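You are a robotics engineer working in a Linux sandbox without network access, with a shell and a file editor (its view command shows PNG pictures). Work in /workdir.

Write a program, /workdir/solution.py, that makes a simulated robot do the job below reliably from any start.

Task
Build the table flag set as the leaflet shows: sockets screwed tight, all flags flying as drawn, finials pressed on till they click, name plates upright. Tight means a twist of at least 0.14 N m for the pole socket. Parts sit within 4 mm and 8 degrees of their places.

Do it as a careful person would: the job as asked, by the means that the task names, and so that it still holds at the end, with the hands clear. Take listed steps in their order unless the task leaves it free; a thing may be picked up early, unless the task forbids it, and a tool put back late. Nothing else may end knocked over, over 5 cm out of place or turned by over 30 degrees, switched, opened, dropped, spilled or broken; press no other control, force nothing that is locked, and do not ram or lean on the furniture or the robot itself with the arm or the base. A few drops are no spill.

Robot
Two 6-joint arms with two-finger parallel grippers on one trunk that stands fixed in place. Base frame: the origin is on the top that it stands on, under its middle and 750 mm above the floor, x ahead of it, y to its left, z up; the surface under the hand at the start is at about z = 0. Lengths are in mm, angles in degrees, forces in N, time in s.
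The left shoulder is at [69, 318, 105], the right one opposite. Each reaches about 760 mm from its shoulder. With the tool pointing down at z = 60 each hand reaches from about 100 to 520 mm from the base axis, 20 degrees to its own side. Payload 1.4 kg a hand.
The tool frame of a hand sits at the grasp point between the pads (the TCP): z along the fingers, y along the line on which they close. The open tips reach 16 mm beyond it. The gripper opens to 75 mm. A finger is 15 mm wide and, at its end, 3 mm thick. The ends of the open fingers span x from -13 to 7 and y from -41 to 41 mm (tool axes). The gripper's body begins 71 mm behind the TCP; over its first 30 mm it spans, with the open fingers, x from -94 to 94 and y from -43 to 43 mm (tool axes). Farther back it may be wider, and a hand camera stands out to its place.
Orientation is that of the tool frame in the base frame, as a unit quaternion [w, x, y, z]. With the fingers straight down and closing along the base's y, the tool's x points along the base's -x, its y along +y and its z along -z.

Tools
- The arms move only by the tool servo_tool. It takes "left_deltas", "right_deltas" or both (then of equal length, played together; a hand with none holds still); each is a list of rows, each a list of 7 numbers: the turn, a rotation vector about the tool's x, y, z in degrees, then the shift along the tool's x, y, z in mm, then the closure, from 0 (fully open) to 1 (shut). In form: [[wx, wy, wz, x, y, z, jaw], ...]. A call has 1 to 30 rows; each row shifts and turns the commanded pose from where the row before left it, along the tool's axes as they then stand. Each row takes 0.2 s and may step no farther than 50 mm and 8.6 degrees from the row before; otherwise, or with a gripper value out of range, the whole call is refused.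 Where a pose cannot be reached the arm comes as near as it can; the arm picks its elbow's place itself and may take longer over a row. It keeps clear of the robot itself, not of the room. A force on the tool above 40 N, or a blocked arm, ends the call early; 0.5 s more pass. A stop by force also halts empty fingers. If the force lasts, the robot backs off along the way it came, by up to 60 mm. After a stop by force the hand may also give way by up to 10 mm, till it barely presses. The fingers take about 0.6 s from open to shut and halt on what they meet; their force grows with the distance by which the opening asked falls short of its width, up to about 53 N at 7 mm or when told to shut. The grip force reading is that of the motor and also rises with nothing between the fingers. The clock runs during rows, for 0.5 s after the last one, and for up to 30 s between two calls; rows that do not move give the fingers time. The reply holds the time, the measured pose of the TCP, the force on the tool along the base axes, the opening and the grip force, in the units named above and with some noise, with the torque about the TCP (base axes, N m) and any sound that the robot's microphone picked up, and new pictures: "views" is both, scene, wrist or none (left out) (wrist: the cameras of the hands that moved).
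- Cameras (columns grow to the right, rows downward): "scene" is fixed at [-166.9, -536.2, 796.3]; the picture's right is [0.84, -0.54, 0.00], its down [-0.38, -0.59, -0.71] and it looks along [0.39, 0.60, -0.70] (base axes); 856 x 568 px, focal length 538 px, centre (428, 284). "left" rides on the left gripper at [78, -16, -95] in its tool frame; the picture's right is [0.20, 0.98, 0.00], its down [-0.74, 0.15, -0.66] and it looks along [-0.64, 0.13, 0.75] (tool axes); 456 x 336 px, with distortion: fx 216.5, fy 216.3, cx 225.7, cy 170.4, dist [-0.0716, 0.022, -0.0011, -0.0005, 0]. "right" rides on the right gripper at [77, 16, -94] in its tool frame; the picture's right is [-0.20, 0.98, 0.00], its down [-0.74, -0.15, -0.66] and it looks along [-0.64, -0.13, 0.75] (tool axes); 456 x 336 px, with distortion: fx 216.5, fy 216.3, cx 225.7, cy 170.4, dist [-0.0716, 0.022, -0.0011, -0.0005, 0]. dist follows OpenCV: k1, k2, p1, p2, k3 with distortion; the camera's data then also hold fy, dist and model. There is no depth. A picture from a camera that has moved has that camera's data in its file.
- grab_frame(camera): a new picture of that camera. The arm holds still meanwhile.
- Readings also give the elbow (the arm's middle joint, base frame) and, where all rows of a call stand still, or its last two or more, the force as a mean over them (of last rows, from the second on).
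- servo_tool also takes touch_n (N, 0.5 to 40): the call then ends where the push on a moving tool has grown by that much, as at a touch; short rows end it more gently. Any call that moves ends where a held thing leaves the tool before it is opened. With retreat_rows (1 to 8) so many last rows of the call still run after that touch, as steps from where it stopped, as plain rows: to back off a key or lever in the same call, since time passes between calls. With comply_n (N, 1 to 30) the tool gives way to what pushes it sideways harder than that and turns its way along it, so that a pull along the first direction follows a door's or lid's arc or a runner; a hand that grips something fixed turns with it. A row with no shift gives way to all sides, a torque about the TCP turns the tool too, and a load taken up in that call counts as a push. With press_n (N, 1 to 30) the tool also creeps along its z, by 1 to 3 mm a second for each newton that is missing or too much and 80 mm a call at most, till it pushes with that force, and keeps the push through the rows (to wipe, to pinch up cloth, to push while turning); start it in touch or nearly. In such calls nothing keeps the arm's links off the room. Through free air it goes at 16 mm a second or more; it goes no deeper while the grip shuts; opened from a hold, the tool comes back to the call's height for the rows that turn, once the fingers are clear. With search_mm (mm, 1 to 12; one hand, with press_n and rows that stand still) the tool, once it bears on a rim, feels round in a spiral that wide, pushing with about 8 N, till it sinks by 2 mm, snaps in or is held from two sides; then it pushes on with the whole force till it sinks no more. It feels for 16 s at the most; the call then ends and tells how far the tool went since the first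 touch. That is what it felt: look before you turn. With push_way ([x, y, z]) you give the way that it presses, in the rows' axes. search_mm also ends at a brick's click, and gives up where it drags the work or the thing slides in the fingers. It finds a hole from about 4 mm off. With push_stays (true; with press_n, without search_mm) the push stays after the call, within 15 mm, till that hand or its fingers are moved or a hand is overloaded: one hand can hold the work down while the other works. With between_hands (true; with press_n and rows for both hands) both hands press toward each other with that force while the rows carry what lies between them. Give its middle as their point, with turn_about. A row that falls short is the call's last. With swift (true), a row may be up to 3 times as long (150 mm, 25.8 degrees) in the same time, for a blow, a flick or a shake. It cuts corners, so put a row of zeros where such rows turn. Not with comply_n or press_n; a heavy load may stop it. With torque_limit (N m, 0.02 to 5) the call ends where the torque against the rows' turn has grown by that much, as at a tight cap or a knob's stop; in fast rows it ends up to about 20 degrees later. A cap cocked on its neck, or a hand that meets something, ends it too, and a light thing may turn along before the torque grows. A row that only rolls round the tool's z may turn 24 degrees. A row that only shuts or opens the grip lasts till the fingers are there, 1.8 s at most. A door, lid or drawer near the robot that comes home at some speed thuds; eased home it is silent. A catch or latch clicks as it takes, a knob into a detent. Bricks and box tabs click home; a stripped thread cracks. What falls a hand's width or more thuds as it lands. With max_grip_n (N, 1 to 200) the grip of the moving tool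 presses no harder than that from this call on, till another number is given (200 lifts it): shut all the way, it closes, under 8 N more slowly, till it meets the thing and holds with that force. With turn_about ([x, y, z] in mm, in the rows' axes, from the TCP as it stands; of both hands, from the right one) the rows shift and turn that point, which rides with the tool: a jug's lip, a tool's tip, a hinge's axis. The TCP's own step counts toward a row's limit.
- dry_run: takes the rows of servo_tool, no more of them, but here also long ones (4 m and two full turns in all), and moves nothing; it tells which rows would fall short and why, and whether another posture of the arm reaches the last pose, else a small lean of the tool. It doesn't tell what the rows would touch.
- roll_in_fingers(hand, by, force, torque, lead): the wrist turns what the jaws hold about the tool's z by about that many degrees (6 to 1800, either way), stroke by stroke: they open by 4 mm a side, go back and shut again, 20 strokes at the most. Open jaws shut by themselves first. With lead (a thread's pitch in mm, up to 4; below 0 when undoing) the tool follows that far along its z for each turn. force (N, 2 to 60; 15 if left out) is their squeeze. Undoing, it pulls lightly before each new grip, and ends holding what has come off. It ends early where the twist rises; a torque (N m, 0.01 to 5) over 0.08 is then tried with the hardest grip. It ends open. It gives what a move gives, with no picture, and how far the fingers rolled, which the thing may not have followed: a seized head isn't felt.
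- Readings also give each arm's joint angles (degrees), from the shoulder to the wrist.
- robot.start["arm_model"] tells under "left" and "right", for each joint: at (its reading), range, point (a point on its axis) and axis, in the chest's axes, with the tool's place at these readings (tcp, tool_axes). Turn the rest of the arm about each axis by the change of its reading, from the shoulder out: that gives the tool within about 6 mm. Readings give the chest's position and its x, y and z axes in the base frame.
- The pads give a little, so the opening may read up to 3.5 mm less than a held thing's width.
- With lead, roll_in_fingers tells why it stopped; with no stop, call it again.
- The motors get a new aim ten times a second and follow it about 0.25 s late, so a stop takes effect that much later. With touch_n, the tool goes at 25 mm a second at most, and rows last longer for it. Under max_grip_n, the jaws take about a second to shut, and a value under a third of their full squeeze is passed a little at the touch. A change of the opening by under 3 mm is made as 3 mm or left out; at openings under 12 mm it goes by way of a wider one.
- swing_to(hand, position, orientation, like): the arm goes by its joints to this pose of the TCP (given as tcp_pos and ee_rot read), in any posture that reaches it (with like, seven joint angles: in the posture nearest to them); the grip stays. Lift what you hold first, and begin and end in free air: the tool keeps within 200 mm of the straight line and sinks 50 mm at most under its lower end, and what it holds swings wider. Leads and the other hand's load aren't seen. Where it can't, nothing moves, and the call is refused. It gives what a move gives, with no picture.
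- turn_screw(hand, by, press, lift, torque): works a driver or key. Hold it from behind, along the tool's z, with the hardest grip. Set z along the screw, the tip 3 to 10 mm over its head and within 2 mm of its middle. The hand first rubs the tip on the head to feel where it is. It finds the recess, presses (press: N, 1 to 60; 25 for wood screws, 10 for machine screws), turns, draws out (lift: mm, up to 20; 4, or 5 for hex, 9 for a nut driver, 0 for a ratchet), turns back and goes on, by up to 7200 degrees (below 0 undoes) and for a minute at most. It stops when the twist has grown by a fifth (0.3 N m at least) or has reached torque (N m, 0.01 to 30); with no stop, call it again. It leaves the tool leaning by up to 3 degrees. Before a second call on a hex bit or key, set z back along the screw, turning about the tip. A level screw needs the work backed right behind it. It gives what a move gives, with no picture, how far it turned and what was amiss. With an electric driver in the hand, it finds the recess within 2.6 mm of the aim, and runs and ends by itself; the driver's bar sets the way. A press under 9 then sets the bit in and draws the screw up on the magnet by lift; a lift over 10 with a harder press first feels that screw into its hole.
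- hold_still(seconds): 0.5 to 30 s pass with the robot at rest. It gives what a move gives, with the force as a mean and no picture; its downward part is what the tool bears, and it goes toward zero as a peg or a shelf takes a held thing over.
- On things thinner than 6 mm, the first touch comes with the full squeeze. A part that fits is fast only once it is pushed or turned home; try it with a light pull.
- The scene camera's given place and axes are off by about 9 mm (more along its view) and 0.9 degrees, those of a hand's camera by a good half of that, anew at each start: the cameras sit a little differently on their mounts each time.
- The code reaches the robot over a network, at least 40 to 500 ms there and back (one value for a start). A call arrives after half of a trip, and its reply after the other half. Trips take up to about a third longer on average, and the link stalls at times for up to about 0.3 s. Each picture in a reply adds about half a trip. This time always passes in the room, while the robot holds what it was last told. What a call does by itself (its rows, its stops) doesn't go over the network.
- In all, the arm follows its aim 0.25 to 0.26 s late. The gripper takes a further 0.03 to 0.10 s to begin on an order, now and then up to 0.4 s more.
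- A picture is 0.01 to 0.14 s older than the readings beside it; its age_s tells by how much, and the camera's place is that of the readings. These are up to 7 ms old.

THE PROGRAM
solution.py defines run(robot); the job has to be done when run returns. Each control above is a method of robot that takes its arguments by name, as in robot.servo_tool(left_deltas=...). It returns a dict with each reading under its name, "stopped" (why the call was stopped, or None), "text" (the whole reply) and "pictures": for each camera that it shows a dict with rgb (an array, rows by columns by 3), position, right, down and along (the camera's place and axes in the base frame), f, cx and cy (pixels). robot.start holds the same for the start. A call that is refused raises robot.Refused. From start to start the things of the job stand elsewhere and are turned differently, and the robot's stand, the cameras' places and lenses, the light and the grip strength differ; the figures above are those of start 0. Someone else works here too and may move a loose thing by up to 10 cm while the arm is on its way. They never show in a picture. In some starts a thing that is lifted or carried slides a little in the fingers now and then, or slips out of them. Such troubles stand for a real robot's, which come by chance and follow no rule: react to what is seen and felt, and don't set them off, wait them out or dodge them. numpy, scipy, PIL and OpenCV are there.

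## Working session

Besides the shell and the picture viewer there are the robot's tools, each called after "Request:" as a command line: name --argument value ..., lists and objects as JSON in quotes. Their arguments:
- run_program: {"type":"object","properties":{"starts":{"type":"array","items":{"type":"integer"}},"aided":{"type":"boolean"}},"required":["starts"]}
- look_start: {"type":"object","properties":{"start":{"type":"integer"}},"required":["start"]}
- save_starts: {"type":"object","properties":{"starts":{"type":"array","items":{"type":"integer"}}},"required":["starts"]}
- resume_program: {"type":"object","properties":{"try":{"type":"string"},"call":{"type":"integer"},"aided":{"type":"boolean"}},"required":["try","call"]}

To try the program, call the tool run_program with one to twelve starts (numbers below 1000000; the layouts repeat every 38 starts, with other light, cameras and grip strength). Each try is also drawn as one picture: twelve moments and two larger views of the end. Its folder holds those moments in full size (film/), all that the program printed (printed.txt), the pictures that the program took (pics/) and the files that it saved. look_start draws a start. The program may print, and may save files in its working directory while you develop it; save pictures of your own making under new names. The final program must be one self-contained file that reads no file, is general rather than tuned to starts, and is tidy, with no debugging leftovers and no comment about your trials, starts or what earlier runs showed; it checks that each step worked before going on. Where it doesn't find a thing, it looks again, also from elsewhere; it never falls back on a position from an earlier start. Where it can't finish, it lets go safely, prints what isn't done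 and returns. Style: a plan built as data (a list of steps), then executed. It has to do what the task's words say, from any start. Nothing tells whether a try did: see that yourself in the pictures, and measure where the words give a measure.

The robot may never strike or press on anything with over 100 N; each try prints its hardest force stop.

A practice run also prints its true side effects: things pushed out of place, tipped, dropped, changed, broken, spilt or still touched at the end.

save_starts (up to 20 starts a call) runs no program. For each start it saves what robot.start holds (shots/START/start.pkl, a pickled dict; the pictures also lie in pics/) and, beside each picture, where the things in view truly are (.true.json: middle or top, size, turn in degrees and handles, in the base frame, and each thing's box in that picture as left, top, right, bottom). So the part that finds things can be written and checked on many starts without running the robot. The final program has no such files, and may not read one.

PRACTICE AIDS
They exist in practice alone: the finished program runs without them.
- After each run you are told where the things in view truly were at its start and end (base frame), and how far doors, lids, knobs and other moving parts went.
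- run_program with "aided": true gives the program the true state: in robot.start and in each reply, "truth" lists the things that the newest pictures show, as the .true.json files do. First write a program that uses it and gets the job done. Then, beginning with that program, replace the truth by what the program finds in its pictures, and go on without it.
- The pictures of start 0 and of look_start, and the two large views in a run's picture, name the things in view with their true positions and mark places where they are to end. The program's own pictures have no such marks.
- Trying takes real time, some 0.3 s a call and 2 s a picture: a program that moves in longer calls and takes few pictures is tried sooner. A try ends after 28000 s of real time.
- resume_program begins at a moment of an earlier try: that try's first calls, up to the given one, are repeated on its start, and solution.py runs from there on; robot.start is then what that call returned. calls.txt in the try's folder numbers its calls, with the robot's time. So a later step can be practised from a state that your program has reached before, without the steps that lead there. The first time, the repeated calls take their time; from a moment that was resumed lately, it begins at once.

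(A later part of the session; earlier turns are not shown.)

```bash
cd /workdir && cat src/l_handling.py
```

```text
# ---------------------------------------------------------------- finding a part again

def look_round(cell, point, distance, count, views=(), **options):
    """The given views of a point and so many more, each from another side."""
    views = list(views)
    for _ in range(count):
        views.append(cell.look_at(point, distance, apart_from=views, **options))
    return views


def alike(one, other, kind):
    """Whether two poses of a kind of thing are about the same."""
    axis = [kind.middle, kind.middle + (0, 0, 15), kind.middle + (15 * (kind.size[X] > kind.size[Y] + 1), 0, 0)]
    return length(carry(one, axis) - carry(other, axis)).max() < 6


def carrier(cell, thing):
    """The board that a thing stands or lies on, if any."""
    feet = carry(thing.pose, thing.kind.corners)
    return next((board for board in cell.all(POLE_BOARD, FLAG_BOARD) if board is not thing and board.distance(feet).min() < 3), None)


def in_rack(cell, plate, views):
    """A name plate fitted as it may stand in its rack, level or with one end up on the rim; then set upright, as the pads will set it."""
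    level, others = cell.all(FLAG_BOARD)[0].pose @ shift(*RACKS[PLATES.index(plate.kind)], BOARD_TOP), cell.others(plate)
    stances = [(0, 0), *itertools.product((-6, 6), (-7, 0, 7))]
    fits = [fit_thing(plate.kind, level @ shift(z=0.78 * abs(dip)) @ turn(Y, dip) @ turn(X, leaning), views, others, (3, 3, 0.3, 0.3, 0.3, 2))
            for dip, leaning in stances]
    best, (_, leaning) = max(zip(fits, stances), key=lambda choice: np.nan_to_num(choice[0].support) + 0.12 * (choice[0] is fits[0]))
    best.pose = best.pose @ shift(z=10) @ turn(X, -leaning) @ shift(z=-10)
    return best


def locate(cell, thing):
    """Finds a thing afresh from near, and gives the views. If it is not where it was, the hands look ever farther round."""
    kind, others, board = thing.kind, cell.others(thing), carrier(cell, thing)
    for _ in range(3):
        spot, views, reach = thing.middle(), [], 10 + 0.4 * kind.size.max()
        for count in (2, 1, 1):
            views = look_round(cell, spot, 150 + 0.4 * kind.size.max(), count, views, skip=[thing])
            known = in_rack(cell, thing, views) if kind in PLATES and board and board.kind is FLAG_BOARD else None
            if known is None or lean(thing.pose) > 30 and not known.support > 0.8:
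                known = fit_thing(kind, thing.pose, views, others)
            racked = kind in (POLE, *PLATES) and known.support > 0.6
            found = [known] + ([] if racked else search(kind, views, spot - reach, spot + reach, others))
            if not any(seen.support > 0.75 for seen in found):
                found += second_opinions(max(found, key=Thing.merit), views, others)
            best = max(found, key=lambda seen: seen.merit() + 0.06 * (seen is known))
            print(f"    {kind.name} scores {best.score:.2f} {best.support:.2f} (known {known.score:.2f} {known.support:.2f}), {length(best.middle() - spot):.1f} mm from where it was, lean {lean(best.pose):.0f}")
            if best.score < 0.2 or best.support > 0.7 and (len(views) > 2 or best.score > SURE and alike(best.pose, thing.pose, kind)):
                break
        board_moved = board and not known.support > 0.75 and not in_place(cell, board, views, spot)
        needed = 0.8 if kind is POLE and lean(best.pose) > 45 and not alike(best.pose, thing.pose, kind) else 0.6
        if (best.score > 0.6 * SURE and kind.colours or best.support > needed) and length(best.middle() - spot) < 2 * reach and not board_moved:
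            reversed_pole = kind is POLE and best.pose[:3, Z] @ thing.pose[:3, Z] < -0.5
            thing.pose, thing.score = best.pose @ (END_FOR_END if reversed_pole else np.eye(4)), best.score
            thing.has_lain |= 45 < lean(thing.pose) < 135
            if kind is FLAGS[0]:
                thing.pose = stars_up(thing, [view.without(cell.all(*FLAGS[1:])) for view in views])
            if kind in PLATES and lean(thing.pose) > 30:
                thing.pose = lettering_up(thing, views)
            return views
        print(f"the {kind.name} is not where it was")
        if board_moved or board and not kind.colours:
            find_again(cell, board)
            board = None
            continue
        cell.views = look_round(cell, spot, 290, 2)
        found = search(kind, cell.views + views, spot - 170, spot + 170, others)
        if not found or found[0].score < 0.6 * SURE:
            cell.things = others
            try:
                found = find_for_sure(cell, kind, 1, *TABLE)
            finally:
                cell.things = others + [thing]
        thing.pose, cell.views = found[0].pose, []
    raise Trouble(f"the {kind.name} doesn't show clearly")


def move_along(cell, stand, to):
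    """Sets the base or a board to a new pose, with all that is on it."""
    change = twist(untwist(to @ inverse(stand.pose)))
    load = cell.mounted.values() if stand is cell.base else [thing for thing in cell.loose(*PARTS) if carrier(cell, thing) is stand]
    for thing in (stand, *load):
        thing.pose = change @ thing.pose


def find_again(cell, stand):
    """Looks for the base or a board that has been moved; a board is taken to have turned the least that its outline allows."""
    known = stand.pose
    try:
        locate(cell, stand)
    finally:
        found, stand.pose = stand.pose, known
    half_turn = 180 * (stand is not cell.base and abs(wrap(heading(found) - heading(known))) > 90)
    move_along(cell, stand, found @ turn(Z, half_turn))


def sight_stand(cell, stand, views, point):
    """The base or a board as the views show it near a point."""
    def fitted(aside):
        return fit_thing(stand.kind, shift(*stand.pose[:2, 3]) @ turn(Z, heading(stand.pose)) @ shift(*aside), views, cell.others(stand),
                         (3, 3, 0.8, 0.15, 0.15, 0.6), (6, 4, 3, 2), carry(inverse(stand.pose), [point])[0])

    seen = fitted((0, 0))
    if seen.support < 0.75:
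        other = max(map(fitted, ((-7, 0), (7, 0), (-15, 0), (15, 0), (0, -7), (0, 7))), key=lambda seen: np.nan_to_num(seen.support))
        seen = other if other.support > seen.support + 0.1 else seen
    print(f"    {stand.kind.name} seen {seen.score:.2f} {seen.support:.2f}", carry(seen.pose @ inverse(stand.pose), [point])[0] - point, offset(seen.pose, stand.pose)[3:])
    return seen


def in_place(cell, stand, views, point):
    seen = sight_stand(cell, stand, views, point)
    return seen.support > 0.5 and length(carry(seen.pose @ inverse(stand.pose), [point])[0] - point) < 6


def confirm(cell, thing, view, views):
    """Checks in a new view that a thing is still where the older views showed it, and refines its pose."""
    slack, others = (1.5, 1.5, 1.5, 3, 3, 3), cell.others(thing)
    seen = fit_thing(thing.kind, thing.pose, [view], others, slack, (4, 3, 2))
    before = thing.pose
    if seen.support < (0.3 if cell.troubles else 0.42) and seen.score < 0.8 * min(thing.score, SURE):
        raise Trouble(f"the {thing.kind.name} has moved ({seen.score:.2f} {seen.support:.2f})")
    thing.pose = fit_thing(thing.kind, thing.pose, [view, *views], others, slack, (3, 2, 2)).pose
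    print(f"    confirmed {seen.score:.2f} {seen.support:.2f}", offset(thing.pose, before))


# ---------------------------------------------------------------- taking and setting down

def empty(arm):
    """Whether the fingers are shut on nothing. They may stop as far apart as cloth is thick, but then they don't squeeze."""
    return arm.width < 1.2 and (arm.grips.width > 2 or arm.width < 0.25 or arm.squeeze < 2.5)


def gripping(arm):
    return arm.grips.width - 4.5 < arm.width < arm.grips.width + 2.5 and not empty(arm)


def check_grip(arm):
    """Looks how the held thing sits between the pads, and gives the picture."""
    view, thing = arm.look().moved(np.eye(4), 0.05), arm.held
    if empty(arm):
        for fallen in arm.load():
            fallen.pose = shift(z=12 - fallen.middle()[Z]) @ fallen.pose
        arm.held = None
        raise Trouble(f"the {thing.kind.name} is not between the fingers")
    if thing.kind is not POLE and not arm.riders:  # the camera looks along a pole, and can't tell how it leans
        fit_grasp(arm, [view])
    return view


def likely_turns(kind, start, views, angles):
    """The two turns of a pose about its own z, well apart, that go best with the colours in the views."""
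    poses = start @ turn(Z, angles)
    scores = agreement(kind, poses, views)
    return [poses[scores.argmax()], poses[np.where(np.abs(wrap(angles - angles[scores.argmax()])) > 14, scores, -9).argmax()]]


def fit_grasp(arm, views):
    """Sets the held thing to where the views show it, and tells how well they do."""
    kind, before, rolls = arm.held.kind, inverse(arm.grasp), arm.grips.rolls
    frame = turn(Y, -np.degrees(np.arctan2(before[X, Z], before[Z, Z])))  # y along the closing line, z along the part
    pivot = carry(arm.grasp, [(-2, 0, 7)])[0] * (not rolls, not rolls, 1)
    views = [view.moved(frame @ inverse(arm.tool), view.sway) for view in views]

    def fitted(start, prior, loose=1.0, aside=np.zeros(6)):
        slack = np.array((1.2 * loose, 0.4, 1.2 * loose, 1, 2.5 * loose, 5 if rolls else 1))
        start = nudge(start @ shift(*pivot), aside) @ shift(*-pivot)
        return fit_outline(kind.drawn, start, views, slack, reaches=(4, 3, 2, 2), prior=prior, pivot=pivot)

    starts = [frame @ before]
    if rolls:
        starts += likely_turns(kind, starts[0], views, np.arange(-60, 61, 3))
    prior = frame @ inverse(arm.taken)
    fits = [fitted(start, prior @ turn(Z, rolls * heading(inverse(prior) @ start))) for start in starts]
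    best = max(fits, key=lambda fit: fit.support * ramp(fit.count, 0, fits[0].count + 1) + 0.03 * (fit is fits[0]))
    start = best.pose
    if best.support < 0.75:
        slides = np.concatenate([np.column_stack(grid((-4, 0, 4), [0], (-8, -4, 0, 4, 8), [0], (-10, 0, 10), [0])),
                                 np.column_stack(grid((-3, 3), [0], (-3, 3), [0], range(30, 331, 25) if kind in (SOCKET, FINIAL) else (-28, 28), [0]))])
        slid = max((fitted(start, None, 2, slide) for slide in slides), key=lambda fit: fit.support * min(fit.count / max(best.count, 1), 1))
        if slid.support > best.support + 0.12:
            print(f"the {kind.name} has slid in the fingers ({best.support:.2f})")
            best, arm.taken = slid, inverse(slid.pose) @ frame
    print(f"    in hand: width {arm.width:.1f} support {best.support:.2f} n {best.count}", offset(best.pose @ shift(*pivot), frame @ before @ shift(*pivot)), best.spread)
    arm.grasp = twist(untwist(inverse(best.pose) @ frame))
    arm.held.pose = arm.tool @ inverse(arm.grasp)
    return best.support


def side_views(cell, arm, earlier):
    """Pictures of the held part's foot from the other hand, placed by where they show this hand.

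    One is enough if the last of the earlier views looks at the foot from the side, too."""
    part, views = arm.held, []
    foot, hand = part.pose[:3, 3], gripper_pieces(arm.tool, arm.width)
    solids = [Solid(carry(T, solid.corners), solid.colour) for solid, T in hand + [(solid, part.pose) for solid in part.kind.drawn]]
    slanting = earlier[-1].shows([foot - 10 * UP]) > 0.5 and unit(earlier[-1].camera[:3, 3] - foot)[Z] < 0.8
    cell.busy = arm
    try:
        for _ in range(3):
            view = cell.look_at(foot, 165, skip=[part], square_to=foot - (earlier + views)[-1].camera[:3, 3], elevation=25)
            fit = fit_outline(solids, best_shift(solids, np.eye(4), [view], 10), [view], (3, 3, 3, 0.05, 0.05, 0.05), reaches=(4, 3, 2), pivot=foot)
            print(f"    side view {fit.support:.2f} n {fit.count}", fit.pose[:3, 3], "way", unit(view.camera[:3, 3] - foot))
            views += [view.moved(inverse(fit.pose), 0.4).behind(arm)] * (fit.support > 0.4)
            if len(views) + slanting >= 2:
                break
    except Trouble as trouble:
        print(trouble)
    try:
        cell.park(cell.other(arm))
    finally:
        cell.busy = None
    return views


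def close_on(arm, thing, grips, grasp):
    """Shuts the fingers on a thing that lies about as planned between them; the pads bring it into their middle."""
    arm.set_opening(0, max_grip_n=grips.force)
    arm.grips = grips
    if not gripping(arm):
        width = arm.width
        arm.set_opening(grips.opening)
        raise Trouble(f"the fingers missed the {thing.kind.name} and shut to {width:.0f} mm")
    arm.held, arm.riders, arm.grasp = thing, {}, grasp @ twist(untwist(inverse(thing.pose @ grasp) @ arm.tool) * (1, 0, 1, 0, 1, 0))
    arm.taken = arm.grasp


def let_go(arm):
    arm.held = None
    arm.set_opening(arm.grips.opening)


def withdraw(arm, by=APPROACH):
    """Draws the hand back along its fingers, as far as its joints allow."""
    tools = arm.tool @ shift(z=np.linspace(0, -by, 9))
    arm.glide(tools[np.cumprod(arm.leeway(arm.solve(tools[1:])) > 0).sum()], 8)


def take_hold(arm, thing, move):
    """Goes the last stretch to a thing, and shuts the fingers on it."""
    tool = thing.pose @ move.grasp
    arm.glide(tool @ shift(z=-19), 8)
    arm.line_up(tool @ shift(z=-10), tool[:3, Z], 1.1)
    arm.glide(tool @ shift(z=move.grips.press), 4)
    print("    pick miss", offset(arm.tool, tool))
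    if length(offset(arm.tool, tool)[3:]) > 2.2 or length(offset(arm.tool, tool)[:3]) > 9:
        raise Trouble(f"the hand doesn't get square to the {thing.kind.name}")
    close_on(arm, thing, move.grips, move.grasp)


def pick(cell, thing, move, views, rise):
    """Takes a thing and lifts it; if its board comes up with it, both are set back."""
    arm, board = move.arm, carrier(cell, thing)
    thing.missed += (thing.pose @ move.grasp,)
    cell.go(arm, arm.solve(thing.pose @ move.grasp @ shift(z=-APPROACH)), move.grips.opening)
    view = arm.look()
    confirm(cell, thing, view, views)
    before = board and sight_stand(cell, board, [view], thing.middle())
    take_hold(arm, thing, move)
    taken = arm.tool
    arm.glide(shift(z=rise) @ taken, 8)
    view = check_grip(arm)
    if before and before.support > 0.6:
        after = sight_stand(cell, board, [view], taken[:3, 3])
        if after.support < 0.6 * before.support:
            arm.glide(taken, 4)
            let_go(arm)
            cell.lost.add(board)
            raise Trouble(f"the {thing.kind.name} sticks in its {board.kind.name}")
        dragged = after.pose @ inverse(before.pose)
        if after.support > 0.6 and length((dragged @ taken - taken)[:2, 3]) > 3.5:
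            move_along(cell, board, dragged @ board.pose)
    thing.missed = thing.missed[:-1]


def set_down(cell, move, rise):
    arm = move.arm
    cell.go(arm, arm.solve(shift(z=rise) @ move.goal @ arm.grasp))
    check_grip(arm)
    tool = move.goal @ arm.grasp
    arm.glide(shift(z=14) @ tool, 8)
    arm.line_up(shift(z=5) @ tool, -UP, 1.5, 2)
    arm.glide(tool, 3)
    print("    set down miss", offset(arm.tool, tool))
< truncated lines 289-313 >
...None, :3, :3], faces[:, :3, 3] - middle[..., None] * along - reach[..., None] * ahead + sunk[:, None, None] * UP)


def best_poke(space, paths, most):
    """The cost and the posture of the best of these paths of the tool; only the so many that are easiest to reach are looked at."""
    costs = (180 - lean(paths[:, 0])) / 25 + reach_costs(space.arm, paths.reshape(-1, 4, 4), POKE_RISE).reshape(paths.shape[:2]).max(1)
    paths, costs = cheap_first(paths, costs, most)
    for tools in np.swapaxes(paths, 0, 1):
        free = np.isfinite(costs)
        costs[free] += room_costs(space, tools[free], POKE_RISE) / paths.shape[1]
    return (costs.min(), pose(paths[costs.argmin(), 0, :3, :3])) if len(costs) else (np.inf, None)


def poke(arm, tools):
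    """Comes down to the first pose of a path, pushes along it, and leaves upward."""
    arm.glide(tools[0], 6)
    arm.follow(arm.postures(tools[1:]))
    print("    pushed", offset(arm.tool, tools[-1]))
    arm.glide(shift(*(6 * unit(tools[-2, :3, 3] - tools[-1, :3, 3]) + 2 * UP)) @ arm.tool, 4)
    arm.glide(shift(z=POKE_RISE) @ arm.tool, 8)
    withdraw(arm, 22)


def best_shove(cell, errand):
    """An arm, a path of its tool and the way that a lying thing then goes, for a push to where it is easier to take."""
    thing, others, choices = errand.thing, cell.others(errand.thing), []
    body = carry(thing.pose, thing.kind.solids[0].corners)
    middle, top, height = body.mean(0), body[:, Z].max(), np.ptp(body[:, Z])
    points = np.pad(np.concatenate([thing.kind.corners, thing.kind.balls[:, :3]]), ((0, 0), (0, 1)))
    for face in turn(Z, np.arange(0, 360, 20)):
        way = face[:3, Y]
        slides = pose(position=np.outer(np.linspace(0, SHOVE, 8), way))
        gaps = gap_to_things(moved_balls(shift(z=3) @ slides @ thing.pose, points), others)
        if gaps.min() < min(gaps[0], 1) - 0.7:
            continue
        behind, found = ((middle - body) @ way).max(), []
        faces = shift(*middle[:2], top) @ face @ shift(y=np.array([-behind - 4, SHOVE - height / 2]))
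        for dip, arm in itertools.product((height - 3.5, height - 7, height - 10.5), cell.free_arms()):
            if dip > 1.5 and not any(np.isfinite(cost) for cost, *_ in found if dip < height - 4):
                paths = touching_poses(faces, POKES, dip)
                tips = moved_balls(paths, SHUT_FINGERS)
                paths = paths[(gap_to_things(tips, others).min(1) > 1.5) & (gap_to_things(tips[:, 0], [thing]) > 1)]
                found.append((*best_poke(cell.space(arm, work_hand(arm, 0), [thing]), paths, 300), dip, arm) if len(paths) else (np.inf,))
        cost, *best = min(found, key=lambda choice: choice[0], default=(np.inf,))
        if np.isfinite(cost):
            posture, dip, arm = best
            shoved = Thing(thing.kind, slides[-1] @ thing.pose)
            room = min(other.distance(shoved.middle()[None] + 20 * UP)[0] for other in others if other.kind not in (SOCKET, FINIAL))
            cost += min([14] + [costs.min() for *_, costs in holds(cell, errand, shoved)]) - min(room, 70) / 12 + (height - dip) / 4 + cell.rng.random()
            first, last = touching_poses(faces, posture[None], dip)[0]
            choices.append((cost, arm, nudge(first, offset(last, first) * np.r_[0, eased(14)][:, None]), slides[-1]))
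            print("      shove", heading(face, Y), cost, arm.name, dip, room)
    return min(choices, key=lambda choice: choice[0])[1:] if choices else None


def shove(cell, errand, views):
    """Pushes a thing that no hand gets round to where there is more room; tells whether a finger got to it."""
    thing, choice = errand.thing, best_shove(cell, errand)
    if not choice:
        return False
    (arm, tools, slide), before = choice, thing.middle()
    print("    shove", arm.name, before, slide[:3, 3], 180 - lean(tools[0]))
    cell.go(arm, arm.postures(shift(z=POKE_RISE) @ tools[0]), 0)
    confirm(cell, thing, arm.look(), views)
    tools = shift(*thing.middle() - before) @ tools
    arm.line_up(shift(z=14) @ tools[0], -UP, 1.5, 2)
    thing.pose, thing.missed = slide @ thing.pose, ()
    poke(arm, tools)
    return True


# ---------------------------------------------------------------- getting a part into the right grip

@dataclass
class Errand:
    """A thing that is to get to a goal.

    move(arm, grips, grasps, costs) gives the cheapest Move there, or None. rests are the ways to leave the thing
    on the table between two grips, from the last to the first: its pose, and the leans at which it may be let go."""
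    thing: Thing
    grips: tuple
    rise: float
    move: callable
    rests: tuple = ()


LIFT, LOW_LIFT = 35.0, 20.0
STANDOFF = 95.0  # so far back from its grip, a hand is clear of what the other hand holds out
LYING_LEANS = (0, -11, 10, -22, 20)


def holds(cell, errand, thing):
    """The ways in which the thing is held or could be taken, as (arm, grips, grasps, costs)."""
    arm = cell.holder(thing)
    if arm:
        return [(arm, arm.grips, arm.grasp[None], np.zeros(1))]
    rise = errand.rise if thing is errand.thing else LIFT
    options = [(arm, grips, *pick_options(cell, arm, thing, grips, rise, [errand.thing])) for arm in cell.arms for grips in errand.grips]
    return [option for option in options if len(option[2])]


def free_spots(cell, thing):
    """Places on the bare table for a thing, far apart, those with most room and nearest to the base first."""
    room = np.min([other.distance(cell.bare + 5 * UP) for other in cell.others(thing)], 0) - min(thing.kind.size.max() / 2, 50)
    worth = np.minimum(room, 55) - 0.06 * length(cell.bare - cell.base.middle()) - 0.12 * np.abs(cell.bare[:, X] - 290)
    worth[room < 10] = -np.inf
    while np.isfinite(worth.max()):
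        spot = cell.bare[worth.argmax()]
        worth[length(cell.bare - spot) < 70] = -np.inf
        yield spot


def resting_moves(cell, thing, options, rest, leans, drop=0.5):
    """Moves that leave a thing on the table in a certain way, at one free spot after the other."""
    is_round = abs(thing.kind.size[X] - thing.kind.size[Y]) < 1
    upright = is_round and lean(rest) < 10
    spins = np.arange(0, 360, 15) if is_round and not upright and cell.holder(thing) else [0]
    riders = cell.holder(thing).riders if cell.holder(thing) else {}
    corners = np.concatenate([thing.kind.corners] + [carry(at, rider.kind.corners) for rider, at in riders.items()])
    for spot in itertools.islice(free_spots(cell, thing), 8):
        for yaws in np.split(np.arange(0, 360, 15), 1 if upright else 4):
            yaw, tilt, spin = grid(yaws, leans, spins)
            goals = shift(*spot) @ turn(Z, yaw) @ turn(Y, tilt) @ rest @ turn(Z, spin)
            goals[:, 2, 3] += drop - carry(goals, corners)[..., 2].min(1)
            free = gap_to_things(moved_balls(shift(z=12) @ goals, thing.kind.balls), cell.others(thing)) > 9
            move = cheapest(cheapest_move(cell, arm, thing, grips, grasps, costs, goals[free], (tilt[free] / 12) ** 2, LIFT)
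                            for arm, grips, grasps, costs in options)
            if move:
                move.resting = shift(*spot) @ turn(Z, yaw[np.abs(goals - move.goal).sum((1, 2)).argmin()]) @ rest
                yield move


def next_move(cell, errand, thing, stops):
    """The first move of a cheap way to the goal with at most so many stops on the table, at the cost of the whole way."""
    options = holds(cell, errand, thing)
    found = [cheapest(errand.move(*option) for option in options)]
    for later, (rest, leans) in enumerate(errand.rests[:stops] if options else ()):
        if any(found):
            break
        for move in itertools.islice(resting_moves(cell, errand.thing, options, rest, leans), 8):
            onward = next_move(cell, errand, Thing(thing.kind, move.resting), later)
            if onward:
                move.cost += onward.cost + 3
                found.append(move)
            if len(found) > (3 if thing is errand.thing else 1):
                break
    return cheapest(found)


def easiest(cell, errands):
    """Of the errands for parts that are all alike, the one whose part is in hand, or else the one that costs least."""
    def cost(errand):
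        move = next_move(cell, errand, errand.thing, len(errand.rests))
        return (move.cost if move else 50) + 6 * errand.thing.tries

    errands = [errand for errand in errands if cell.holder(errand.thing)] or errands
    return min(errands, key=cost) if len(errands) > 1 else errands[0]


def any_grip(arm, grips, grasps, costs):
    """The move of an errand that has no goal but to get the thing into a hand."""
    return Move(costs.min(), arm, grips, grasps[costs.argmin()], np.eye(4)) if len(costs) else None


def best_meeting(cell, giver, errand, away):
    """A posture in which an arm holds out a thing that it carries, and the other arm's move with it, which begins with a shift away."""
    thing, taker, count, found = errand.thing, cell.other(giver), 4000, []
    carried, tools = giver.load()[thing], pose(Rotation.random(count, cell.rng).as_matrix())
    tools[:, :3, 3] = cell.rng.uniform((200, -60, 140), (380, 60, 280), (count, 3)) - tools[:, :3, :3] @ carry(carried, [thing.kind.middle])[0]
    tools, costs = cheap_first(tools, reach_costs(giver, tools, 0) + 2 * giver.side * tools[:, Y, Z] + 2 * cell.rng.random(count), 300)
    for some in (tools, tools @ shift(z=-STANDOFF), tools @ carried @ shift(*-np.array(away)) @ inverse(carried)):
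        costs[~(giver.leeway(giver.solve(some)) > 2) | (cell.space(giver).clearance(np.nan_to_num(giver.solve(some))) < 20)] = np.inf
    for tool, cost in zip(*cheap_first(tools, costs, 80)):
        for grips in errand.grips:
            space = cell.space(taker, gripper_balls(taker.side, grips.opening), giver.load(), giver.solve(tool))
            space.things += [Thing(other.kind, tool @ at) for other, at in giver.load().items() if other is not thing]
            takes = tool @ carried @ np.array([grips.tools, grips.tools @ shift(z=APPROACH - STANDOFF), shift(*away) @ grips.tools])
            free, costs = cheap_first(np.arange(len(grips.tools)), grips.costs + sum(reach_costs(taker, some, 0) for some in takes), 100)
            for some in takes:
                free, costs = cheap_first(free, costs + room_costs(space, some[free], 0), 100)
            move = errand.move(taker, grips, grips.tools[free], cost + costs)
            found += [(giver.solve(tool), move)] * bool(move)
        if len(found) > 20:
            break
    if not found:
        raise Trouble(f"both hands don't get to the {thing.kind.name}")
    return min(found, key=lambda meeting: meeting[1].cost)


def meet(cell, giver, errand, away=(0, 0, 0)):
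    """Has the other hand grip a thing that one hand carries; that one is then busy holding it still."""
    thing, (posture, move) = errand.thing, best_meeting(cell, giver, errand, away)
    print("    meet", giver.name, move.cost, move.grips.width, move.grasp[:3, 3])
    cell.go(giver, posture)
    check_grip(giver)
    cell.busy, taker = giver, move.arm
    views = [cell.look_at(thing.middle(), 190, skip=[thing], along=thing.pose[:3, Y] if giver.riders else None, elevation=35)]
    views.append(cell.look_at(thing.middle(), 190, skip=[thing], apart_from=views, elevation=35))
    cell.go(taker, taker.postures(thing.pose @ move.grasp @ shift(z=-STANDOFF)), move.grips.opening)
    views = [view.behind(giver) for view in views + [taker.look()]]
    seen = max((fit_thing(thing.kind, start, views, cell.others(thing), (5, 5, 5, 4, 4, 4))
                for start in (thing.pose, best_shift(thing.kind.drawn, thing.pose, views, 14))), key=lambda seen: seen.score)
    print(f"    offered {seen.score:.2f} {seen.support:.2f}", offset(seen.pose, thing.pose))
    if seen.support > 0.5:
        thing.pose = seen.pose
    elif not giver.riders:
        raise Trouble(f"the {thing.kind.name} is not where the {giver.name} hand holds it out")
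    take_hold(taker, thing, move)


def hand_over(cell, giver):
    """Of two hands that grip the same load, has the busy one let go and leave."""
    let_go(giver)
    withdraw(giver, STANDOFF)
    cell.busy = cell.other(giver)
    cell.park(giver)
    cell.busy = None
    check_grip(cell.other(giver))


def ready_pose(cell, thing):
    """The pose for which grips on a thing are planned: a round part is squared up, and a plate on the base tipped away from the flags."""
    if thing.kind in PLATES and lean(thing.pose) < 25 and cell.base.distance(thing.pose[None, :3, 3])[0] < 5:
        return thing.pose @ turn(X, 5 * np.sign(thing.pose[:3, X] @ cell.base.pose[:3, X]) - np.degrees(thing.pose[Z, Y]))
    return squared_up(thing.pose) if thing.kind in (SOCKET, FINIAL, POLE) else thing.pose


def fetch(cell, kind, errand_for, k):
    """Gets a part of a kind into a hand, if need be by way of the table, so that it can go to place k; gives that move."""
    for arm in cell.arms:
        if arm.held is not None and arm.held.kind is not kind:
            put_away(cell, arm)
    errand = easiest(cell, [errand_for(cell, thing, k) for thing in cell.loose(kind)])
    thing = errand.thing
    thing.tries += 1
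    helps = 0
    for _ in range(12):
        holder = cell.holder(thing)
        if not holder:
            views = locate(cell, thing)
            thing.pose = ready_pose(cell, thing)
        move = next_move(cell, errand, thing, len(errand.rests))
        if (not move or len(thing.missed) > 1) and not holder and helps < 5 and (kind in (SOCKET, FINIAL) or lean(thing.pose) > 45):
            helps += 1
            if shove(cell, errand, views) or lay_down_pole(cell, thing):
                continue
        if not move:
            raise Trouble(f"no way is found to move the {kind.name}")
        print(f"    move: {move.arm.name} cost {move.cost:.1f} w {move.grips.width} grasp at", move.grasp[:3, 3], f"tilt {180 - lean(move.grasp):.0f} goal", move.goal[:3, 3], f"lean {lean(move.goal):.0f}")
        if not holder:
            pick(cell, thing, move, views, errand.rise)
        elif move.resting is None:
            return move
        else:
            set_down(cell, move, LIFT)
    raise Trouble(f"the {kind.name} can't be got into a fit grip")


def put_away(cell, arm):
    """Leaves what a hand holds on the table: in a way in which it rests, or else as it hangs from the fingers."""
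    kind, options = arm.held.kind, [(arm, arm.grips, arm.grasp[None], np.zeros(1))]
    hanging = shift(z=10) @ pose((turn(Y, np.array([120, 240, 150, 210, 180])) @ inverse(arm.grasp))[:, :3, :3]) @ shift(*-kind.middle)
    for drop, rest in (*itertools.product((0.5, 5, 12), kind.rests[:0:-1] if kind is POLE else kind.rests[::-1]), *itertools.product((2, 15, 35), hanging)):
        for move in resting_moves(cell, arm.held, options, rest, LYING_LEANS, drop):
            return set_down(cell, move, LIFT)
    raise Trouble(f"there is no place to leave the {kind.name}")
```

```bash
cd /workdir && for s in 56 94 98; do echo "=== $s"; grep -v "line up\|travel\|truth" runs/046_start$s/out.txt | cut -c1-200 | awk '/pull apart/{f=1} f' | head -70; done
```

```text
=== 56
== ck 63 clock 138 cpu 45 next 0 pull apart any flags that are stuck together
## pull apart any flags that are stuck together 0
    German flag scores 0.73 0.92 (known 0.73 0.92), 2.0 mm from where it was, lean 2
    office flag scores 0.83 0.88 (known 0.76 0.88), 1.0 mm from where it was, lean 90
    German flag scores 0.74 0.91 (known 0.60 0.81), 1.7 mm from where it was, lean 1
    move: left cost 0.4 w 14.6 grasp at [-5.32  0.   35.88] tilt 50 goal [0. 0. 0.] lean 0
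    confirmed 0.59 0.88 [-0.9   0.03  1.11  1.29 -0.7   1.03]
    flag board seen 0.58 0.95 [ 0.1  -0.54 -0.63] [ 0.07  0.06 -0.12]
    pick miss [1.22 0.36 0.26 0.08 0.04 0.07]
    in hand: width 14.3 support 0.87 n 62 [ 0.68 -0.01  1.06  0.05 -1.72 -0.86] [0.5  0.18 0.15 0.4  1.17 0.29]
    flag board seen 0.82 0.94 [ 1.37 -0.73 -0.52] [ 0.04  0.05 -0.24]
    move: left cost 0.0 w 14.6 grasp at [-2.76 -0.03 36.64] tilt 49 goal [0. 0. 0.] lean 0
    meet left -4.308697339517666 1.2 [27.29  0.   25.98]
    offered 0.77 0.81 [ 2.63  1.37 -5.97  1.47  1.17  1.2 ]
    pick miss [ 0.72 -0.31 -0.59  0.02  0.03 -0.27]
    tug way German flag [-0.99 -0.    0.1 ] -3.986278872254125
    meet right -4.246014338088274 1.2 [41.    0.   19.77]
    offered 0.74 0.83 [ 0.54 -0.69 -0.55 -0.91  1.28 -0.54]
    pick miss [-0.93  1.06 -3.6   0.21  0.4  -0.03]
    tug 6 apart 3.7 | [ 3.04 -1.1  -1.58 -0.25  0.32 -0.6 ] [-2.8  3.5 -1.7] 0.8 | [ 1.22  2.24 -0.73  0.46 -0.16  0.05] [ 2.6 -5.1  1.1] 0.8
    tug 12 apart 8.0 | [ 3.95 -2.47 -2.2  -0.4   0.25 -0.78] [-5.2  7.9 -1.2] 0.8 | [-0.9   4.04 -1.91  0.84  0.08  0.06] [  7.3 -10.1   2.3] 0.8
    tug 17 apart 12.1 | [ 4.56 -3.28 -3.38 -0.51  0.46 -0.77] [-6.8 11.3 -1.6] 0.8 | [-2.61  6.57 -3.53  1.04  0.48  0.36] [  9.5 -15.2   2.8] 0.8
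    tug 21 apart 16.8 | [ 5.96 -4.95 -4.48 -0.51  0.62 -0.8 ] [-8.7 15.8 -1.5] 0.8 | [-4.08  8.7  -4.67  1.26  0.82  0.56] [ 10.3 -18.6   2.5] 0.8
TROUBLE at call 140 ['stops so far: 1']
pull apart any flags that are stuck together: the left arm can't bear down in that posture
== ck 141 clock 408 cpu 59 next 0 pull apart any flags that are stuck together
## pull apart any flags that are stuck together 1
    set down miss [-0.22  0.99  4.85  0.85 -0.39 -0.08]
    Chinese flag scores 0.62 0.89 (known 0.62 0.89), 1.4 mm from where it was, lean 88
    German flag scores 0.18 0.17 (known 0.04 0.19), 50.6 mm from where it was, lean 14
the German flag is not where it was
    German flag scores 0.37 0.43 (known 0.05 0.26), 9.2 mm from where it was, lean 88
    German flag scores 0.43 0.47 (known 0.05 0.24), 17.5 mm from where it was, lean 85
    German flag scores 0.31 0.39 (known 0.05 0.22), 12.5 mm from where it was, lean 88
    office flag scores 0.22 0.13 (known 0.04 0.13), 59.2 mm from where it was, lean 5
    office flag scores 0.05 0.26 (known 0.04 0.14), 43.3 mm from where it was, lean 91
the office flag is not where it was
    office flag scores 0.05 0.27 (known 0.05 0.27), 1.6 mm from where it was, lean 83
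the office flag is not where it was
no camera gets to see the place
no camera gets to see the place
no camera gets to see the place
no camera gets to see the place
TROUBLE at call 245 ['stops so far: 1']
pull apart any flags that are stuck together: no camera gets to see the place
== ck 245 clock 762 cpu 139 next 0 pull apart any flags that are stuck together
## pull apart any flags that are stuck together 2
    Chinese flag scores 0.89 0.96 (known 0.89 0.96), 1.5 mm from where it was, lean 88
    German flag scores 0.42 0.44 (known 0.06 0.33), 91.2 mm from where it was, lean 3
    German flag scores 0.39 0.37 (known 0.06 0.35), 12.8 mm from where it was, lean 92
    German flag scores 0.36 0.36 (known 0.06 0.41), 24.9 mm from where it was, lean 89
TROUBLE at call 261 ['stops so far: 1']
pull apart any flags that are stuck together: no camera gets to see the place
== ck 261 clock 818 cpu 149 next 0 pull apart any flags that are stuck together
## pull apart any flags that are stuck together 3
    Chinese flag scores 0.80 0.90 (known 0.80 0.90), 0.8 mm from where it was, lean 88
    German flag scores 0.38 0.36 (known 0.05 0.30), 94.0 mm from where it was, lean 4
    German flag scores 0.41 0.52 (known 0.05 0.29), 22.3 mm from where it was, lean 82
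    German flag scores 0.43 0.59 (known 0.05 0.29), 19.5 mm from where it was, lean 94
TROUBLE at call 280 ['stops so far: 1']
pull apart any flags that are stuck together: no camera gets to see the place
== ck 280 clock 884 cpu 161 next 0 pull apart any flags that are stuck together
## pull apart any flags that are stuck together 4
    Chinese flag scores 0.80 0.92 (known 0.80 0.92), 1.0 mm from where it was, lean 88
    German flag scores 0.41 0.32 (known 0.06 0.36), 9.7 mm from where it was, lean 87
    German flag scores 0.46 0.45 (known 0.05 0.28), 15.0 mm from where it was, lean 89
    German flag scores 0.45 0.44 (known 0.06 0.34), 14.9 mm from where it was, lean 86
TROUBLE at call 295 ['stops so far: 1']
pull apart any flags that are stuck together: no camera gets to see the place
== ck 295 clock 937 cpu 168 next 0 pull apart any flags that are stuck together
=== 94
== ck 67 clock 198 cpu 47 next 0 pull apart any flags that are stuck together
## pull apart any flags that are stuck together 0
    German flag scores 0.84 0.91 (known 0.61 0.77), 1.6 mm from where it was, lean 1
    office flag scores 0.81 0.85 (known 0.81 0.85), 1.1 mm from where it was, lean 89
    German flag scores 0.69 0.88 (known 0.59 0.88), 1.4 mm from where it was, lean 1
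    move: left cost 0.4 w 14.6 grasp at [-4.61 -2.66 35.88] tilt 50 goal [0. 0. 0.] lean 0
    confirmed 0.78 0.92 [ 0.35 -0.06  0.2   0.03  0.06 -0.02]
    flag board seen 0.36 0.92 [-0.47 -0.   -0.66] [ 0.16 -0.07 -0.07]
    pick miss [-0.68 -0.32  0.36 -0.01  0.    0.02]
    in hand: width 13.5 support 0.49 n 132 [ 1.55  0.06  0.7   0.17 -0.3  -0.68] [0.41 0.18 0.14 0.42 0.3  0.27]
    flag board seen 0.74 0.94 [-0.01 -0.66  0.81] [-0.08 -0.12  0.03]
    move: left cost 0.0 w 14.6 grasp at [-4.69 -2.84 36.19] tilt 50 goal [0. 0. 0.] lean 0
    meet left -4.793503143613769 1.2 [27.29  0.   25.98]
    offered 0.69 0.76 [  9.96   4.01 -15.47   3.81   6.     4.63]
    pick miss [-0.34 -0.42  0.38  0.12  0.08 -0.19]
    tug way German flag [-0.99  0.    0.1 ] -3.8607527465022806
    meet right -3.4822208707534883 1.2 [28.7   0.   21.13]
    offered 0.65 0.80 [-2.6  -0.09 -0.14 -0.89  1.11 -0.77]
    pick miss [-0.69  0.03 -1.18 -0.05  0.07 -0.04]
    tug 6 apart 3.7 | [ 3.57 -1.34  0.82 -0.12 -0.58 -0.52] [-3.1  3.5 -0.5] 0.6 | [ 0.42  0.22 -0.48  0.32 -0.53 -0.06] [ 2.9 -2.3  0.9] 0.6
    tug 12 apart 9.1 | [ 4.98 -2.81  0.39 -0.32 -0.53 -0.77] [-8.9  4.6 -5.7] 0.6 | [-2.43  1.56 -2.93  0.71  0.14 -0.39] [ 7.9 -6.7  5.3] 0.6
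    tug 17 apart 13.9 | [ 6.02 -4.19 -0.2  -0.62 -0.29 -0.91] [-12.    7.8  -8.2] 0.6 | [-6.16  1.65 -4.92  0.41  0.77 -0.48] [10.7 -9.8  8.6] 0.6
    tug 21 apart 19.2 | [ 7.94 -4.68  0.67 -0.76 -0.2  -0.79] [-15.7   9.6 -11.1] 0.6 | [-8.88  3.12 -6.04  0.36  1.15 -0.44] [ 14.7 -10.4   8.8] 0.6
TROUBLE at call 146 ['stops so far: 1']
pull apart any flags that are stuck together: the left arm can't bear down in that posture
== ck 147 clock 474 cpu 62 next 0 pull apart any flags that are stuck together
## pull apart any flags that are stuck together 1
    set down miss [ 0.11  1.18  5.22  1.33 -0.64 -0.06]
    Chinese flag scores 0.88 0.94 (known 0.88 0.94), 1.0 mm from where it was, lean 88
    German flag scores 0.45 0.41 (known 0.04 0.19), 128.6 mm from where it was, lean 3
    German flag scores 0.05 0.24 (known 0.04 0.18), 22.1 mm from where it was, lean 98
the German flag is not where it was
    German flag scores 0.27 0.33 (known 0.06 0.34), 7.0 mm from where it was, lean 90
    German flag scores 0.40 0.57 (known 0.28 0.39), 10.2 mm from where it was, lean 90
    German flag scores 0.39 0.40 (known 0.30 0.36), 8.1 mm from where it was, lean 94
TROUBLE at call 188 ['stops so far: 1']
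pull apart any flags that are stuck together: no camera gets to see the place
== ck 188 clock 618 cpu 91 next 0 pull apart any flags that are stuck together
## pull apart any flags that are stuck together 2
    Chinese flag scores 0.89 0.90 (known 0.89 0.90), 0.8 mm from where it was, lean 88
    German flag scores 0.76 0.80 (known 0.55 0.49), 17.3 mm from where it was, lean 91
    German flag scores 0.59 0.66 (known 0.43 0.42), 17.0 mm from where it was, lean 91
    German flag scores 0.35 0.49 (known 0.31 0.37), 31.7 mm from where it was, lean 91
    office flag scores 0.35 0.31 (known 0.04 0.18), 85.7 mm from where it was, lean 77
    office flag scores 0.34 0.23 (known 0.04 0.20), 16.2 mm from where it was, lean 92
    office flag scores 0.25 0.14 (known 0.04 0.19), 17.5 mm from where it was, lean 89
the office flag is not where it was
    office flag scores 0.17 0.08 (known 0.03 0.08), 16.9 mm from where it was, lean 11
the office flag is not where it was
    office flag scores 0.32 0.31 (known 0.04 0.17), 68.6 mm from where it was, lean 3
    office flag scores 0.31 0.25 (known 0.04 0.16), 65.8 mm from where it was, lean 4
    office flag scores 0.21 0.30 (known 0.04 0.15), 88.2 mm from where it was, lean 4
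the office flag is not where it was
TROUBLE at call 301 ['stops so far: 1']
pull apart any flags that are stuck together: not every office flag is to be seen
== ck 301 clock 1163 cpu 278 next 0 pull apart any flags that are stuck together
## pull apart any flags that are stuck together 3
    Chinese flag scores 0.85 0.87 (known 0.85 0.87), 0.5 mm from where it was, lean 88
    German flag scores 0.51 0.64 (known 0.03 0.11), 100.0 mm from where it was, lean 90
    German flag scores 0.69 0.80 (known 0.03 0.11), 47.4 mm from where it was, lean 90
    office flag scores 0.42 0.32 (known 0.04 0.19), 60.0 mm from where it was, lean 3
the left arm was stopped: stopped in row 18 (left hand): the arm was blocked (hand on something outside); the commanded pose is now the measured one
    office flag scores 0.32 0.23 (known 0.04 0.17), 46.9 mm from where it was, lean 3
    office flag scores 0.20 0.22 (known 0.04 0.17), 34.7 mm from where it was, lean 1
the office flag is not where it was
    office flag scores 0.27 0.14 (known 0.03 0.10), 67.1 mm from where it was, lean 10
    office flag scores 0.14 0.13 (known 0.03 0.10), 58.5 mm from where it was, lean 2
the office flag is not where it was
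    held up right [-0.67  2.14 -3.14  1.59  0.04 -0.44] [ -8.5 -13.8  -2.8] 183
the right arm finds no free way
=== 98
== ck 75 clock 243 cpu 52 next 0 pull apart any flags that are stuck together
## pull apart any flags that are stuck together 0
    German flag scores 0.59 0.78 (known 0.52 0.77), 1.0 mm from where it was, lean 90
    Chinese flag scores 0.62 0.77 (known 0.53 0.76), 0.6 mm from where it was, lean 90
    Chinese flag scores 0.78 0.85 (known 0.66 0.85), 1.2 mm from where it was, lean 90
    move: right cost 6.1 w 14.6 grasp at [-4.98 12.33 23.29] tilt 70 goal [0. 0. 0.] lean 0
    confirmed 0.63 0.92 [ 0.47 -0.07  0.23  0.26 -0.09  0.07]
    flag board seen 0.15 0.99 [-1.19 -0.29  0.23] [-0.14 -0.66 -0.2 ]
    pick miss [-0.99 -0.06  0.43 -0.11  0.08  0.27]
the Chinese flag has slid in the fingers (0.49)
    in hand: width 13.3 support 0.80 n 123 [-3.65 -0.19 -4.47 -0.1   5.5  -3.41] [0.28 0.13 0.32 0.15 0.18 0.14]
    flag board seen 0.09 0.79 [-2.07 -0.33  0.32] [-0.16 -0.67 -0.13]
    move: right cost 0.0 w 14.6 grasp at [-7.39 15.09 29.26] tilt 64 goal [0. 0. 0.] lean 0
    meet right -3.972642507163192 1.2 [66.77 -0.   16.  ]
TROUBLE at call 98 ['stopped in row 8 (right hand): the held thing left the tool; the commanded pose is now the measured one']
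pull apart any flags that are stuck together: the right arm was stopped: stopped in row 8 (right hand): the held thing left the tool; the commanded pose is now the measured one
TROUBLE at call 99 []
back off: the Chinese flag is not between the fingers
== ck 99 clock 315 cpu 60 next 0 pull apart any flags that are stuck together
## pull apart any flags that are stuck together 1
    German flag scores 0.82 0.87 (known 0.04 0.17), 18.1 mm from where it was, lean 84
    German flag scores 0.78 0.85 (known 0.04 0.19), 18.2 mm from where it was, lean 84
TROUBLE at call 106 []
pull apart any flags that are stuck together: no camera gets to see the place
== ck 106 clock 334 cpu 62 next 0 pull apart any flags that are stuck together
## pull apart any flags that are stuck together 2
    German flag scores 0.69 0.81 (known 0.69 0.81), 0.9 mm from where it was, lean 84
TROUBLE at call 110 []
pull apart any flags that are stuck together: no camera gets to see the place
== ck 110 clock 347 cpu 63 next 0 pull apart any flags that are stuck together
## pull apart any flags that are stuck together 3
    German flag scores 0.51 0.75 (known 0.51 0.75), 0.3 mm from where it was, lean 84
TROUBLE at call 114 []
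pull apart any flags that are stuck together: no camera gets to see the place
== ck 114 clock 358 cpu 65 next 0 pull apart any flags that are stuck together
## aborted
not done
end clock 357.9 cpu 65 calls 114
```

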